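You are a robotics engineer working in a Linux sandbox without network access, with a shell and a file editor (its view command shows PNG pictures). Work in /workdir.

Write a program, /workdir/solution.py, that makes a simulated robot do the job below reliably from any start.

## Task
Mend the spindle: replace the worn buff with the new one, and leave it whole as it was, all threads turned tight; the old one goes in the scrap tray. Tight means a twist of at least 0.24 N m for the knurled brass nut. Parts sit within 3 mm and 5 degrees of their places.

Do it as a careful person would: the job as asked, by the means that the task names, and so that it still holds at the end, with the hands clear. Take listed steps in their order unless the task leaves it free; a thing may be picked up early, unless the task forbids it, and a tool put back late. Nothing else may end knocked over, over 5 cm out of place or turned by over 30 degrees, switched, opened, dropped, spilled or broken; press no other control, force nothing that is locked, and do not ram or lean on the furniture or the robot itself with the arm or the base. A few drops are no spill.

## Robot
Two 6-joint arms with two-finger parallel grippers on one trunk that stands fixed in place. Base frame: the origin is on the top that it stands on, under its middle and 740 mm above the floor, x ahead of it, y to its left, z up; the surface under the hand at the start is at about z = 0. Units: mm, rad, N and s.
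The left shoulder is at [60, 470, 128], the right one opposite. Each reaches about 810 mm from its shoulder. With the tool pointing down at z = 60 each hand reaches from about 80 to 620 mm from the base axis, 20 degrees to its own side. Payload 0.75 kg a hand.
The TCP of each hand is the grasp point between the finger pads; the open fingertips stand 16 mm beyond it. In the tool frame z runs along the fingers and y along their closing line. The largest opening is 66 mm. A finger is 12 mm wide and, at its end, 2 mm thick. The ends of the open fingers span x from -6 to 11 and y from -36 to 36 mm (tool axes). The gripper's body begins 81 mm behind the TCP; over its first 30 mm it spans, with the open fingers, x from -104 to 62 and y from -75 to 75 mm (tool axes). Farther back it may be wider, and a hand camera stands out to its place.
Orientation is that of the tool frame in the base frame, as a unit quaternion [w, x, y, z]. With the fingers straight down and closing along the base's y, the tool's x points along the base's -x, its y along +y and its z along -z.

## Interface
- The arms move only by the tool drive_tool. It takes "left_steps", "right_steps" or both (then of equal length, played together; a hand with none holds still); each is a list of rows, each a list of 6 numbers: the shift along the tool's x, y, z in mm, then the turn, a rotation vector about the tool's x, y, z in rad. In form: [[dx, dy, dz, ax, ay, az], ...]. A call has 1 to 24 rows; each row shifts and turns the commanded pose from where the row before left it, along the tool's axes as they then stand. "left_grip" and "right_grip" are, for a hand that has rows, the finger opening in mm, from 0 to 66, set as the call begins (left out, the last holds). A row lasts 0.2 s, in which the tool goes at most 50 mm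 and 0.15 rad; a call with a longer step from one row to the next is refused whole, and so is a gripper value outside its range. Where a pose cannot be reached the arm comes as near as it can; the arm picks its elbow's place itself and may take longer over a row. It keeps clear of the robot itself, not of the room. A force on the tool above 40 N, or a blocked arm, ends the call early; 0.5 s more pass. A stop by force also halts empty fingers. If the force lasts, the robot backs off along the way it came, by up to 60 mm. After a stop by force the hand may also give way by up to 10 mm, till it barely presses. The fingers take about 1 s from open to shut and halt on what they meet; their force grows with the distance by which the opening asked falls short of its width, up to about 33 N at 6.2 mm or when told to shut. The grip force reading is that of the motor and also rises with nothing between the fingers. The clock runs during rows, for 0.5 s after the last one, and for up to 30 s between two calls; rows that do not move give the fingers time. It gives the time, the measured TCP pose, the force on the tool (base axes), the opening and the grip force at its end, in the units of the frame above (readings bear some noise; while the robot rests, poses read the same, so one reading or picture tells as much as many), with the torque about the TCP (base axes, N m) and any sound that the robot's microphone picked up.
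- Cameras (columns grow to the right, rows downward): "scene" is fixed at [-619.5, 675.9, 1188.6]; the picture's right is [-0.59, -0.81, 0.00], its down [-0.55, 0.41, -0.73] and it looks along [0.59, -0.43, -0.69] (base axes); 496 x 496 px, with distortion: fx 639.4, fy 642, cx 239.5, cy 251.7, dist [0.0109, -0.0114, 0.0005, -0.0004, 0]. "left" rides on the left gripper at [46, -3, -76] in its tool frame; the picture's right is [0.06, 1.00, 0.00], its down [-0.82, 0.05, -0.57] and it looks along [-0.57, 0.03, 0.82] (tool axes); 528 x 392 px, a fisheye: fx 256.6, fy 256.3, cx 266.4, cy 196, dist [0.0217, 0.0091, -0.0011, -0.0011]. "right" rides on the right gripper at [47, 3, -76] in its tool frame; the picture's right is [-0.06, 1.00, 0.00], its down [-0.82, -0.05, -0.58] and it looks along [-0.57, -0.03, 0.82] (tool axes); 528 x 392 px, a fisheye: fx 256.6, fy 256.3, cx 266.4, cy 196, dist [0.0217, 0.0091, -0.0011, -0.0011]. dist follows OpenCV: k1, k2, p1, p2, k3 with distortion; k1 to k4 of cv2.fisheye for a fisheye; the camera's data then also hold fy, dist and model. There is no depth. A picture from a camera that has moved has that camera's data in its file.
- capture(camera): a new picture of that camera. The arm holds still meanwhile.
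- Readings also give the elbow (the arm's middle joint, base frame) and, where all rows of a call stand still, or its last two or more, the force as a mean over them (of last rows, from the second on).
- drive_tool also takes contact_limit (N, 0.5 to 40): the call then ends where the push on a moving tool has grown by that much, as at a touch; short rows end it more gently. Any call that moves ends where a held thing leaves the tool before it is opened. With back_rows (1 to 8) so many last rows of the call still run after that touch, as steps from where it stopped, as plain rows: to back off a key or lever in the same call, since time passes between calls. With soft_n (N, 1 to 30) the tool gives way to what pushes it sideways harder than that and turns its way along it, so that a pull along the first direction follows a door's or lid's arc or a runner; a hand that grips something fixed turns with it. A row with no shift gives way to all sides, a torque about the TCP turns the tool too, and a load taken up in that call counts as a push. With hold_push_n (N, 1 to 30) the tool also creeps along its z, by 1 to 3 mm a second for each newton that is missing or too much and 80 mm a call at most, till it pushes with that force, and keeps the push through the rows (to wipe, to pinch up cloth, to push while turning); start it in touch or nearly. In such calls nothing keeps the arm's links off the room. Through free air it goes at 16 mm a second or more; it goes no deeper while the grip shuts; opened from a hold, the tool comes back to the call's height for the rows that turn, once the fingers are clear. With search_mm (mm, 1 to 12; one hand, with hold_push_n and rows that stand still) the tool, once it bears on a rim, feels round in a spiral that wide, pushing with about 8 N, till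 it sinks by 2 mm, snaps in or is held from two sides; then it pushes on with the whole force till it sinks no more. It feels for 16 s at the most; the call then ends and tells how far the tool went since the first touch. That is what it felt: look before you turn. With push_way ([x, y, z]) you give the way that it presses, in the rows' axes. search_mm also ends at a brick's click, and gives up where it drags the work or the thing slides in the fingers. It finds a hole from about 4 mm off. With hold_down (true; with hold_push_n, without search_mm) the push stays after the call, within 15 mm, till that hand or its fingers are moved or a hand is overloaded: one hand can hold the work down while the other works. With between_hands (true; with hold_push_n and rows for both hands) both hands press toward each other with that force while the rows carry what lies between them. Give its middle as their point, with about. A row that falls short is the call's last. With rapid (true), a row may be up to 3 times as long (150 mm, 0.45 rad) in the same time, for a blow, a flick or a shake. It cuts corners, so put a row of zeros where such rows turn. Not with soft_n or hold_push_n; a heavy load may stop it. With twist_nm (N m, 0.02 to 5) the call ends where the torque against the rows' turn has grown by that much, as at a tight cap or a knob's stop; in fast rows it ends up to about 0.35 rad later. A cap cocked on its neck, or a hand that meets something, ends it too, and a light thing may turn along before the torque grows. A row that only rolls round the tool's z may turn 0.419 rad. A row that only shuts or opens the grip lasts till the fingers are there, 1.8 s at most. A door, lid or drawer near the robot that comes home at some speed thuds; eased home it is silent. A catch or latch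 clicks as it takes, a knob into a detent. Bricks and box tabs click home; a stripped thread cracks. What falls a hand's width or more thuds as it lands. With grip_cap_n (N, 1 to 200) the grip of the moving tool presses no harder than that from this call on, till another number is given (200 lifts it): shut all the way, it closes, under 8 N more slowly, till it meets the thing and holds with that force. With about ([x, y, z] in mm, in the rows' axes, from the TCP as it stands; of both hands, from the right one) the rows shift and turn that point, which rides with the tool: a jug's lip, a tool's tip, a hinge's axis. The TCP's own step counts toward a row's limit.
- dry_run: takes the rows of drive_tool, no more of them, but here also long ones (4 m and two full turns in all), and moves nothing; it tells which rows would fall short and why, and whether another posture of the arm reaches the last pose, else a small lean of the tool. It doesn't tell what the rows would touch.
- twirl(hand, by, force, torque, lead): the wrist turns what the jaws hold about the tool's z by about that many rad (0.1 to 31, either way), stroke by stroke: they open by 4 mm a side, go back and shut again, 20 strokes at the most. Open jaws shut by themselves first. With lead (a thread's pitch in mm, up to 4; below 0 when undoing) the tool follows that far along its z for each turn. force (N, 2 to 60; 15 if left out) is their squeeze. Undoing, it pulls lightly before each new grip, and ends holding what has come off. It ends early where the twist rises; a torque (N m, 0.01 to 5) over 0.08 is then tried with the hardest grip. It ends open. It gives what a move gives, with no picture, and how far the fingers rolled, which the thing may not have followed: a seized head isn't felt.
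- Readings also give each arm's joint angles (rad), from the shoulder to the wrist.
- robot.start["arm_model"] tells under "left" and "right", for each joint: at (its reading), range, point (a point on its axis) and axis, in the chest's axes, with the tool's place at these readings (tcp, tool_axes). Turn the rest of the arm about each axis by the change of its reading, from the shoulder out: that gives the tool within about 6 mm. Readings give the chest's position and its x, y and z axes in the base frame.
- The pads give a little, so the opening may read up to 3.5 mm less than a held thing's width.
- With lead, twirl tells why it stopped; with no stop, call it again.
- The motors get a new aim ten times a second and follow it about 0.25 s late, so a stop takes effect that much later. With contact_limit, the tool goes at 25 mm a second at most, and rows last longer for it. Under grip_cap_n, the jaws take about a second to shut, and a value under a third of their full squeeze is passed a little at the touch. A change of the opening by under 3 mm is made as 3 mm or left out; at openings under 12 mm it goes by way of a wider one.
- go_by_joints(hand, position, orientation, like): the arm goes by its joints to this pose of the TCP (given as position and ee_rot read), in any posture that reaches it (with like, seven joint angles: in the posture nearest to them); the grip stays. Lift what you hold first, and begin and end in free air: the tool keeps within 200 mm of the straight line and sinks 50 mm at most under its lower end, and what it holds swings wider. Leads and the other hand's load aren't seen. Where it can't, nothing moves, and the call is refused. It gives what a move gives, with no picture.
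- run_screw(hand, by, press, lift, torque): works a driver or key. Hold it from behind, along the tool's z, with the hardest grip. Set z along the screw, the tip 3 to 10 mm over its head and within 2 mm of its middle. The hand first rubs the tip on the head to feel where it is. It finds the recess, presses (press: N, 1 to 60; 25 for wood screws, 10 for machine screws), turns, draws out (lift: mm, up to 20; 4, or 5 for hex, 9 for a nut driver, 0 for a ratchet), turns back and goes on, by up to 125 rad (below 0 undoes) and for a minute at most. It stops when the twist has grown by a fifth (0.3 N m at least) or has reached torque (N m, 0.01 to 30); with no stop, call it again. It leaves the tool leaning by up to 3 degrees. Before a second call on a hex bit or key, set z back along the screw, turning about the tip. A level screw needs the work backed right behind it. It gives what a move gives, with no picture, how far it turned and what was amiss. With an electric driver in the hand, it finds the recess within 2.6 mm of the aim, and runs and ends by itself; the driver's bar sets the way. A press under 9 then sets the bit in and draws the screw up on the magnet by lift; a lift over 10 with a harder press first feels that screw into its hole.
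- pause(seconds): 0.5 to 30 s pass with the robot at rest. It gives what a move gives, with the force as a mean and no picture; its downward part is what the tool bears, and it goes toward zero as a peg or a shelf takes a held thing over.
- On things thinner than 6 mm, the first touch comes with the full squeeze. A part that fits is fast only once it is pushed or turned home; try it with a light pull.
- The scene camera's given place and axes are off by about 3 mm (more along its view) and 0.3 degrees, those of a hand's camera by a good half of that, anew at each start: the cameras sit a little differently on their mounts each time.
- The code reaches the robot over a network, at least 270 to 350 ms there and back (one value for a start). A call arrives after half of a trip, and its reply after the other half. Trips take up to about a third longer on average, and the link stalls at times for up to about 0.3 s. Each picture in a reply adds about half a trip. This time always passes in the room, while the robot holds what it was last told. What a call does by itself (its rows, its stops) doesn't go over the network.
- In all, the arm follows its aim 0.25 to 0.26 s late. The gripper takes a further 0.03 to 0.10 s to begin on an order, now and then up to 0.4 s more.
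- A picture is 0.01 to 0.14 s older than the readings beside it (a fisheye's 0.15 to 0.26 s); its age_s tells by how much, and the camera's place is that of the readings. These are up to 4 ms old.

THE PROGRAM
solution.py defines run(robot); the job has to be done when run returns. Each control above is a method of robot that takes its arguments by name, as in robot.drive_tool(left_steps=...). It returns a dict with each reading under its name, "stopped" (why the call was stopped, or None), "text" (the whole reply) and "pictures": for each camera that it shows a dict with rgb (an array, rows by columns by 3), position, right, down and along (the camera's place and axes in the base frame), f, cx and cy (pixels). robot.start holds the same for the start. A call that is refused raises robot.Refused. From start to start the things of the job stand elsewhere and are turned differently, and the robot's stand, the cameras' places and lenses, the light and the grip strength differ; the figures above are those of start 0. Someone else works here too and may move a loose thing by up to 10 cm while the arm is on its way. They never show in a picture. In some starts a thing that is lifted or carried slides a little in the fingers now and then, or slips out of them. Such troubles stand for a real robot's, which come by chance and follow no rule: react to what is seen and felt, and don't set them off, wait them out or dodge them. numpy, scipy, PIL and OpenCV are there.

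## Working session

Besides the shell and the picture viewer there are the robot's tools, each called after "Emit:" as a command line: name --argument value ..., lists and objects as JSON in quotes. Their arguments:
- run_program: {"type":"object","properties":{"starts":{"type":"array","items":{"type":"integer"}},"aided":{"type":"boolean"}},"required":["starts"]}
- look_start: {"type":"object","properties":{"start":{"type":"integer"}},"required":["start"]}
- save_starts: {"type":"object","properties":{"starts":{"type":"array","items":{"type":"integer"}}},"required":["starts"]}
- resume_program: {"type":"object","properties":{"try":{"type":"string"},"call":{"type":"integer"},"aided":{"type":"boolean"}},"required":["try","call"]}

Start 0 reads:
clock: 0.0
left_position: [300.4, 470.2, 324.1]
left_ee_rot: [-0.009, 0.003, 1.0, 0.0]
left_wrist_force: [-0.8, 0.9, -0.9]
left_moment: [-0.01, -0.04, 0.02]
left_finger_gap: 66.1
left_gripper_force: 0.1
left_joint angles: [0.0, -0.332, 0.0, 1.588, 0.0, 1.904, -0.007]
left_elbow: [18.0, 469.9, 431.0]
right_position: [298.9, -189.2, 329.7]
right_ee_rot: [-0.006, -0.002, 1.0, -0.008]
right_wrist_force: [-0.1, 0.1, 0.0]
right_moment: [0.02, 0.01, 0.01]
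right_finger_gap: 66.1
right_gripper_force: 0.1
right_joint angles: [0.867, 0.115, 0.0, 1.079, 0.0, 1.967, 0.862]
right_elbow: [121.0, -398.9, 419.0]
chest position: [-0.1, -0.0, 127.9]
chest axes: [[1.0, 0.0, 0.0], [0.0, 1.0, 0.0], [0.0, 0.0, 1.0]]
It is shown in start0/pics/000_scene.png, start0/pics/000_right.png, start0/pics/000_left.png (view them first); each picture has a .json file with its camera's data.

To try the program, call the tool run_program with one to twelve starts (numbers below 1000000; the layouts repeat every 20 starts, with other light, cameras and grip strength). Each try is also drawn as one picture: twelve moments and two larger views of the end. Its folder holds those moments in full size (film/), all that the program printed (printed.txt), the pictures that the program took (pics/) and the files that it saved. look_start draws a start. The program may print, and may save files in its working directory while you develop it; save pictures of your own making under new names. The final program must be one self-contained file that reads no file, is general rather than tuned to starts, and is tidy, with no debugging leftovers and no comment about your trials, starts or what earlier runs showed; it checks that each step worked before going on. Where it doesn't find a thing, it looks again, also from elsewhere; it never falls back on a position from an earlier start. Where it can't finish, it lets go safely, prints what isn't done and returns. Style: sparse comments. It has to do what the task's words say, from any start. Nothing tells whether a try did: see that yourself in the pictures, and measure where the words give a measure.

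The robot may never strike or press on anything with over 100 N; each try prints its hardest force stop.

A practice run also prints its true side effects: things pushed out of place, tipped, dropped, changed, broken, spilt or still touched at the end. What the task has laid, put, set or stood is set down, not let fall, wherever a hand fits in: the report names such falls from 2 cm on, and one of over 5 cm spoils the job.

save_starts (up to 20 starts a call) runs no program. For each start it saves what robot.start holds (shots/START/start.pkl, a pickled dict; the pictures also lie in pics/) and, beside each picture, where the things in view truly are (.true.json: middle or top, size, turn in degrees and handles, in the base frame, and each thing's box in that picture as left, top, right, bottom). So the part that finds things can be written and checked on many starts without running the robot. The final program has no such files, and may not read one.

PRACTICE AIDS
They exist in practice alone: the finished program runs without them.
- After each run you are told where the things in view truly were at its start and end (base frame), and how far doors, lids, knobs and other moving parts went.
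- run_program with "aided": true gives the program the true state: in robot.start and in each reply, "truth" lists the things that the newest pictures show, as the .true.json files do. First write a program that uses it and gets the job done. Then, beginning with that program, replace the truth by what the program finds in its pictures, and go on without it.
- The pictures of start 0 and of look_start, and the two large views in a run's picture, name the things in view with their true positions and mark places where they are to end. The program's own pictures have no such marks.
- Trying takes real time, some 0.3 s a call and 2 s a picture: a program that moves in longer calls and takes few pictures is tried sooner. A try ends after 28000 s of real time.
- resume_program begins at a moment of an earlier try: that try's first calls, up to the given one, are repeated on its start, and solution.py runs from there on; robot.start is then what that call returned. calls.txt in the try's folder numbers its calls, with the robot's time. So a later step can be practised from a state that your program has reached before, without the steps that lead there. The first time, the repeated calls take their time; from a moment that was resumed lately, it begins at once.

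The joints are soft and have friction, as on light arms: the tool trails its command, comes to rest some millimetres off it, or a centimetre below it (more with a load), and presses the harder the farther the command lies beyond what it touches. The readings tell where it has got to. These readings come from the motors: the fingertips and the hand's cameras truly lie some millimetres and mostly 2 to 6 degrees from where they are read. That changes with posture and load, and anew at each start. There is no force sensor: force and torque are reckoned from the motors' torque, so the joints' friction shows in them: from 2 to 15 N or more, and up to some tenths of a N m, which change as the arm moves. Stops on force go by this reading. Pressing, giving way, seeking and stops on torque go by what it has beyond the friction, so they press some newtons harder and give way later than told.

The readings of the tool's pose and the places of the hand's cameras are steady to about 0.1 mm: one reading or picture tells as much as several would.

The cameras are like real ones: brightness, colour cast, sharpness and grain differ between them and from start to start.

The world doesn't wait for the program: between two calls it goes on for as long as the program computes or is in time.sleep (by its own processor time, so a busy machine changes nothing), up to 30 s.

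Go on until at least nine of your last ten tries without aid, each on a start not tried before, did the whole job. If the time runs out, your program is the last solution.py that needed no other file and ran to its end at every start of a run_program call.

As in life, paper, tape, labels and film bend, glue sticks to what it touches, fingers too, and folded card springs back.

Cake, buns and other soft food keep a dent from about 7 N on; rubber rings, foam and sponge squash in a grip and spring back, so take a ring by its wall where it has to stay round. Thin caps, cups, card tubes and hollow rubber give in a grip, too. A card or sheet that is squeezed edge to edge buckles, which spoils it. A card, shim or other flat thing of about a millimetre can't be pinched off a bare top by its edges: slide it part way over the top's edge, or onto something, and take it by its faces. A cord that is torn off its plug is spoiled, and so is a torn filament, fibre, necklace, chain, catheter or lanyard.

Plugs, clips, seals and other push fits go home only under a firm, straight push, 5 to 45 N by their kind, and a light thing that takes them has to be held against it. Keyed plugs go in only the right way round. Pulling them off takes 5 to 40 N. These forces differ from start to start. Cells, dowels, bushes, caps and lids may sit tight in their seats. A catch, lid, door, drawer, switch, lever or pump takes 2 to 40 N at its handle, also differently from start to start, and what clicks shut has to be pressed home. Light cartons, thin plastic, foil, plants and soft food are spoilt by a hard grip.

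```bash
cd /workdir; ls -laR . | head -50; cat start0/pics/*.json; nproc; free -g; python3 -V; pip list 2>/dev/null
```

```text
.:
total 16
drwxr-xr-x  4 agent agent 4096 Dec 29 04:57 .
drwxr-xr-x 22 root  root  4096 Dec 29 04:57 ..
drwxr-xr-x  2 agent agent 4096 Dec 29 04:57 pics
drwxr-xr-x  3 agent agent 4096 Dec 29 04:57 start0

./pics:
total 8
drwxr-xr-x 2 agent agent 4096 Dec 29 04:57 .
drwxr-xr-x 4 agent agent 4096 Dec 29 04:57 ..

./start0:
total 12
drwxr-xr-x 3 agent agent 4096 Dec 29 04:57 .
drwxr-xr-x 4 agent agent 4096 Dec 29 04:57 ..
drwxr-xr-x 2 agent agent 4096 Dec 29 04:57 pics

./start0/pics:
total 848
drwxr-xr-x 2 agent agent   4096 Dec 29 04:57 .
drwxr-xr-x 3 agent agent   4096 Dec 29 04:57 ..
-rw-r--r-- 1 agent agent    272 Jan  1  1970 000_left.json
-rw-r--r-- 1 agent agent 248603 Jan  1  1970 000_left.png
-rw-r--r-- 1 agent agent    275 Jan  1  1970 000_right.json
-rw-r--r-- 1 agent agent 264408 Jan  1  1970 000_right.png
-rw-r--r-- 1 agent agent    277 Jan  1  1970 000_scene.json
-rw-r--r-- 1 agent agent 328226 Jan  1  1970 000_scene.png
{"position": [256.8, 467.5, 400.0], "right": [-0.0546, 0.9985, 0.0037], "down": [0.8272, 0.0432, 0.5603], "along": [0.5592, 0.0336, -0.8283], "f": 256.6, "cx": 266.4, "cy": 196.0, "fy": 256.3, "dist": [0.0217, 0.0091, -0.0011, -0.0011], "model": "fisheye", "age_s": 0.173}{"position": [253.6, -184.6, 406.3], "right": [0.0555, 0.9984, -0.0133], "down": [0.8239, -0.0382, 0.5655], "along": [0.5641, -0.0423, -0.8246], "f": 256.6, "cx": 266.4, "cy": 196.0, "fy": 256.3, "dist": [0.0217, 0.0091, -0.0011, -0.0011], "model": "fisheye", "age_s": 0.235}{"position": [-619.5, 675.9, 1188.6], "right": [-0.5908, -0.8068, 0.0], "down": [-0.5548, 0.4062, -0.7261], "along": [0.5858, -0.4289, -0.6876], "f": 639.4, "cx": 239.5, "cy": 251.7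, "fy": 642.0, "dist": [0.0109, -0.0114, 0.0005, -0.0004, 0], "model": "radial", "age_s": 0.097}2
               total        used        free      shared  buff/cache   available
Mem:               3           0           3           0           0           3
Swap:              0           0           0
Python 3.13.15
```

View /workdir/start0/pics/000_scene.png

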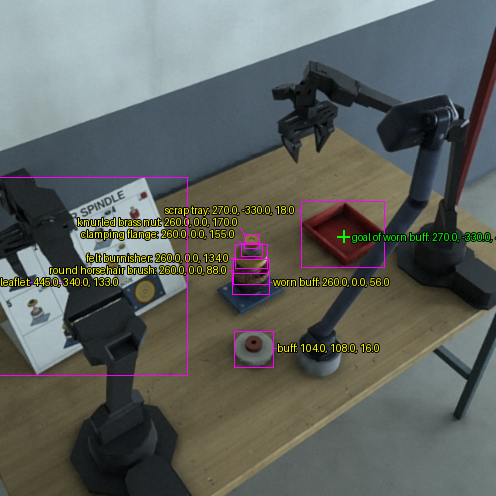

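View /workdir/start0/pics/000_right.png

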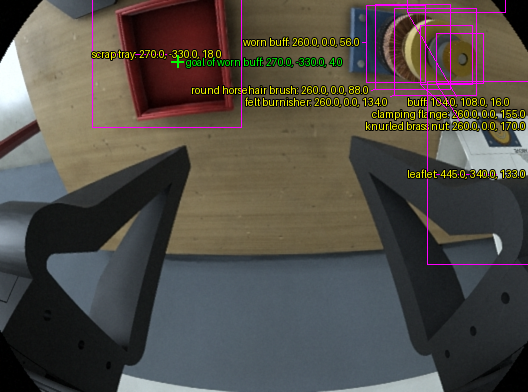

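View /workdir/start0/pics/000_left.png

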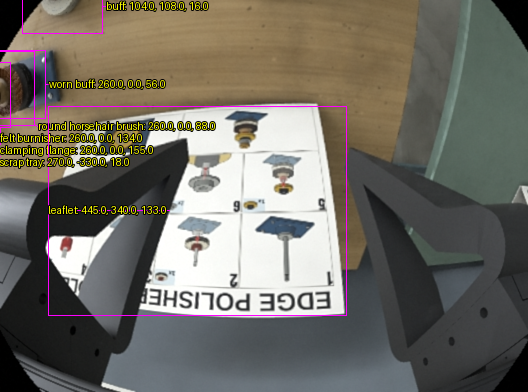

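Emit:
save_starts --starts '[0,1,2,3,4,5,6,7,8,9,10,11,12,13,14,15,16,17,18,19]'

```text
shots/0: start.pkl, pics/000_scene.true.json, pics/000_right.true.json, pics/000_left.true.json
shots/1: start.pkl, pics/000_scene.true.json, pics/000_right.true.json, pics/000_left.true.json
shots/2: start.pkl, pics/000_scene.true.json, pics/000_right.true.json, pics/000_left.true.json
shots/3: start.pkl, pics/000_scene.true.json, pics/000_right.true.json, pics/000_left.true.json
shots/4: start.pkl, pics/000_scene.true.json, pics/000_right.true.json, pics/000_left.true.json
shots/5: start.pkl, pics/000_scene.true.json, pics/000_right.true.json, pics/000_left.true.json
shots/6: start.pkl, pics/000_scene.true.json, pics/000_right.true.json, pics/000_left.true.json
shots/7: start.pkl, pics/000_scene.true.json, pics/000_right.true.json, pics/000_left.true.json
shots/8: start.pkl, pics/000_scene.true.json, pics/000_right.true.json, pics/000_left.true.json
shots/9: start.pkl, pics/000_scene.true.json, pics/000_right.true.json, pics/000_left.true.json
shots/10: start.pkl, pics/000_scene.true.json, pics/000_right.true.json, pics/000_left.true.json
shots/11: start.pkl, pics/000_scene.true.json, pics/000_right.true.json, pics/000_left.true.json
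shots/12: start.pkl, pics/000_scene.true.json, pics/000_right.true.json, pics/000_left.true.json
shots/13: start.pkl, pics/000_scene.true.json, pics/000_right.true.json, pics/000_left.true.json
shots/14: start.pkl, pics/000_scene.true.json, pics/000_right.true.json, pics/000_left.true.json
shots/15: start.pkl, pics/000_scene.true.json, pics/000_right.true.json, pics/000_left.true.json
shots/16: start.pkl, pics/000_scene.true.json, pics/000_right.true.json, pics/000_left.true.json
shots/17: start.pkl, pics/000_scene.true.json, pics/000_right.true.json, pics/000_left.true.json
shots/18: start.pkl, pics/000_scene.true.json, pics/000_right.true.json, pics/000_left.true.json
shots/19: start.pkl, pics/000_scene.true.json, pics/000_right.true.json, pics/000_left.true.json
```

```bash
cd /workdir; python3 -c "
import numpy, scipy, cv2, PIL; print(numpy.__version__, scipy.__version__, cv2.__version__, PIL.__version__)
try:
    import matplotlib; print('mpl', matplotlib.__version__)
except Exception as e: print(e)
try:
    import torch; print('torch')
except Exception as e: print(e)
try:
    import sklearn; print('sk')
except Exception as e: print(e)
"; which gcc g++ cc
```

```text
2.3.5 1.16.1 4.12.0 12.3.0
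No module named 'matplotlib'
No module named 'torch'
No module named 'sklearn'which: no gcc in (/usr/local/sbin:/usr/local/bin:/usr/sbin:/usr/bin:/sbin:/bin)
which: no g++ in (/usr/local/sbin:/usr/local/bin:/usr/sbin:/usr/bin:/sbin:/bin)
which: no cc in (/usr/local/sbin:/usr/local/bin:/usr/sbin:/usr/bin:/sbin:/bin)
```

```bash
cd /workdir; ls shots/0 shots/0/pics; cat shots/0/pics/000_scene.true.json; echo; python3 -c "
import pickle
d=pickle.load(open('shots/0/start.pkl','rb'))
for k,v in d.items():
    if k=='pictures':
        for c,p in v.items(): print(c,{a:(b if a!='rgb' else b.shape) for a,b in p.items()})
    else: print(k,repr(v))
"
```

```text
shots/0:
pics
start.pkl

shots/0/pics:
000_left.json
000_left.png
000_left.true.json
000_right.json
000_right.png
000_right.true.json
000_scene.json
000_scene.png
000_scene.true.json
{"time_s": 0.0, "things": [{"name": "buff", "centre": [104.0, 108.0, 16.0], "size": [89.0, 89.0, 32.0], "yaw": -61.0, "tilt": 0, "foot_top_z": [0.0, 32.0], "box": [234, 331, 273, 367]}, {"name": "round horsehair brush", "centre": [260.0, 0.0, 88.0], "size": [90.0, 90.0, 32.0], "yaw": -90.0, "tilt": 0, "foot_top_z": [72.0, 104.0], "box": [233, 259, 269, 284]}, {"name": "felt burnisher", "centre": [260.0, 0.0, 134.0], "size": [76.0, 76.0, 28.0], "yaw": -90.0, "tilt": 0, "foot_top_z": [120.0, 148.0], "box": [235, 244, 267, 268]}, {"name": "clamping flange", "centre": [260.0, 0.0, 155.0], "size": [48.0, 48.0, 14.0], "yaw": -90.0, "tilt": 0, "foot_top_z": [148.0, 162.0], "box": [241, 243, 262, 256]}, {"name": "knurled brass nut", "centre": [260.0, 0.0, 170.0], "size": [36.0, 36.0, 16.0], "yaw": -90.0, "tilt": 0, "foot_top_z": [162.0, 178.0], "box": [244, 234, 259, 248]}, {"name": "worn buff", "centre": [260.0, 0.0, 56.0], "size": [89.0, 89.0, 32.0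], "yaw": -90.0, "tilt": 0, "foot_top_z": [40.0, 72.0], "box": [232, 273, 269, 294]}, {"name": "scrap tray", "top": [270.0, -330.0, 4.0], "size": [130.0, 150.0], "yaw": -90.0}, {"name": "leaflet", "centre": [445.0, 340.0, 133.0], "size": [420.0, 193.0, 265.0], "yaw": -86.0, "tilt": 0, "foot_top_z": [0.0, 265.0], "box": [-20, 177, 187, 375]}, {"name": "scrap tray", "centre": [270.0, -330.0, 18.0], "size": [150.0, 170.0, 35.0], "yaw": -90.0, "tilt": 0, "foot_top_z": [0.0, 35.0], "box": [301, 201, 384, 267]}]}
stopped None
text 'clock: 0.0\nleft_position: [300.4, 470.2, 324.1]\nleft_ee_rot: [-0.009, 0.003, 1.0, 0.0]\nleft_wrist_force: [-0.8, 0.9, -0.9]\nleft_moment: [-0.01, -0.04, 0.02]\nleft_finger_gap: 66.1\nleft_gripper_force: 0.1\nleft_joint angles: [0.0, -0.332, 0.0, 1.588, 0.0, 1.904, -0.007]\nleft_elbow: [18.0, 469.9, 431.0]\nright_position: [298.9, -189.2, 329.7]\nright_ee_rot: [-0.006, -0.002, 1.0, -0.008]\nright_wrist_force: [-0.1, 0.1, 0.0]\nright_moment: [0.02, 0.01, 0.01]\nright_finger_gap: 66.1\nright_gripper_force: 0.1\nright_joint angles: [0.867, 0.115, 0.0, 1.079, 0.0, 1.967, 0.862]\nright_elbow: [121.0, -398.9, 419.0]\nchest position: [-0.1, -0.0, 127.9]\nchest axes: [[1.0, 0.0, 0.0], [0.0, 1.0, 0.0], [0.0, 0.0, 1.0]]'
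clock 0.0
left_position [300.4, 470.2, 324.1]
left_ee_rot [-0.009, 0.003, 1.0, 0.0]
left_wrist_force [-0.8, 0.9, -0.9]
left_moment [-0.01, -0.04, 0.02]
left_finger_gap 66.1
left_gripper_force 0.1
left_joint angles [0.0, -0.332, 0.0, 1.588, 0.0, 1.904, -0.007]
left_elbow [18.0, 469.9, 431.0]
right_position [298.9, -189.2, 329.7]
right_ee_rot [-0.006, -0.002, 1.0, -0.008]
right_wrist_force [-0.1, 0.1, 0.0]
right_moment [0.02, 0.01, 0.01]
right_finger_gap 66.1
right_gripper_force 0.1
right_joint angles [0.867, 0.115, 0.0, 1.079, 0.0, 1.967, 0.862]
right_elbow [121.0, -398.9, 419.0]
chest position [-0.1, -0.0, 127.9]
chest axes [[1.0, 0.0, 0.0], [0.0, 1.0, 0.0], [0.0, 0.0, 1.0]]
scene {'position': array([-619.5,  675.9, 1188.6]), 'right': array([-0.5908, -0.8068,  0.    ]), 'down': array([-0.5548,  0.4062, -0.7261]), 'along': array([ 0.5858, -0.4289, -0.6876]), 'f': 639.4, 'cx': 239.5, 'cy': 251.7, 'fy': 642.0, 'dist': array([ 0.0109, -0.0114,  0.0005, -0.0004,  0.    ]), 'model': 'radial', 'age_s': 0.097, 'rgb': (496, 496, 3)}
right {'position': array([ 253.6, -184.6,  406.3]), 'right': array([ 0.0555,  0.9984, -0.0133]), 'down': array([ 0.8239, -0.0382,  0.5655]), 'along': array([ 0.5641, -0.0423, -0.8246]), 'f': 256.6, 'cx': 266.4, 'cy': 196.0, 'fy': 256.3, 'dist': array([ 0.0217,  0.0091, -0.0011, -0.0011]), 'model': 'fisheye', 'age_s': 0.235, 'rgb': (392, 528, 3)}
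left {'position': array([256.8, 467.5, 400. ]), 'right': array([-0.0546,  0.9985,  0.0037]), 'down': array([0.8272, 0.0432, 0.5603]), 'along': array([ 0.5592,  0.0336, -0.8283]), 'f': 256.6, 'cx': 266.4, 'cy': 196.0, 'fy': 256.3, 'dist': array([ 0.0217,  0.0091, -0.0011, -0.0011]), 'model': 'fisheye', 'age_s': 0.173, 'rgb': (392, 528, 3)}
arm_model {'left': {'at': [-0.0007, -0.33214, 0.00017, 1.58842, 0.00017, 1.90363, -0.00681], 'range': [[-3.05433, 3.05433], [-1.81514, 1.22173], [0.0, 0.0], [0.03491, 3.10669], [-3.05433, 3.05433], [-1.8326, 2.19911], [-3.05433, 3.05433]], 'point': [[60.0, 470.0, -48.0], [60.0, 470.0, 0.0], [60.0, 470.0, 0.0], [18.5, 470.0, 303.1], [208.7, 470.1, 364.9], [303.8, 470.2, 395.9], [301.9, 470.1, 291.1]], 'axis': [[0.0, 0.0, -1.0], [-0.0006, 1.0, 0.0], [0.0, 0.0, 0.0], [-0.0006, 1.0, 0.0], [-0.951, -0.0006, -0.3093], [-0.0006, 1.0, -0.0002], [0.0183, 0.0003, 0.9998]], 'slides': [False, False, False, False, False, False, False], 'tcp': [300.2, 470.1, 196.1], 'tool_axes': [[-0.9998, 0.0055, 0.0175], [0.0055, 1.0, -0.0004], [-0.0175, -0.0003, -0.9998]]}, 'right': {'at': [0.86656, 0.11537, 0.0, 1.07931, -0.00052, 1.96699, 0.86184], 'range': [[-3.05433, 3.05433], [-1.81514, 1.22173], [0.0, 0.0], [0.03491, 3.10669], [-3.05433, 3.05433], [-1.8326, 2.19911], [-3.05433, 3.05433]], 'point': [[60.0, -470.0, -48.0], [60.0, -470.0, 0.0], [60.0, -470.0, 0.0], [120.6, -398.6, 291.2], [241.1, -256.8, 364.7], [301.3, -186.0, 401.4], [300.0, -187.6, 296.7]], 'axis': [[0.0, 0.0, 1.0], [-0.7621, 0.6474, 0.0], [0.0, 0.0, 0.0], [-0.7621, 0.6474, 0.0], [0.6022, 0.7088, 0.3674], [-0.762, 0.6476, -0.0006], [-0.0125, -0.0156, -0.9998]], 'slides': [False, False, False, False, False, False, False], 'tcp': [298.9, -189.1, 201.7], 'tool_axes': [[-0.9999, -0.0036, 0.0118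], [-0.0038, 0.9999, -0.0155], [-0.0117, -0.0156, -0.9998]]}}
```

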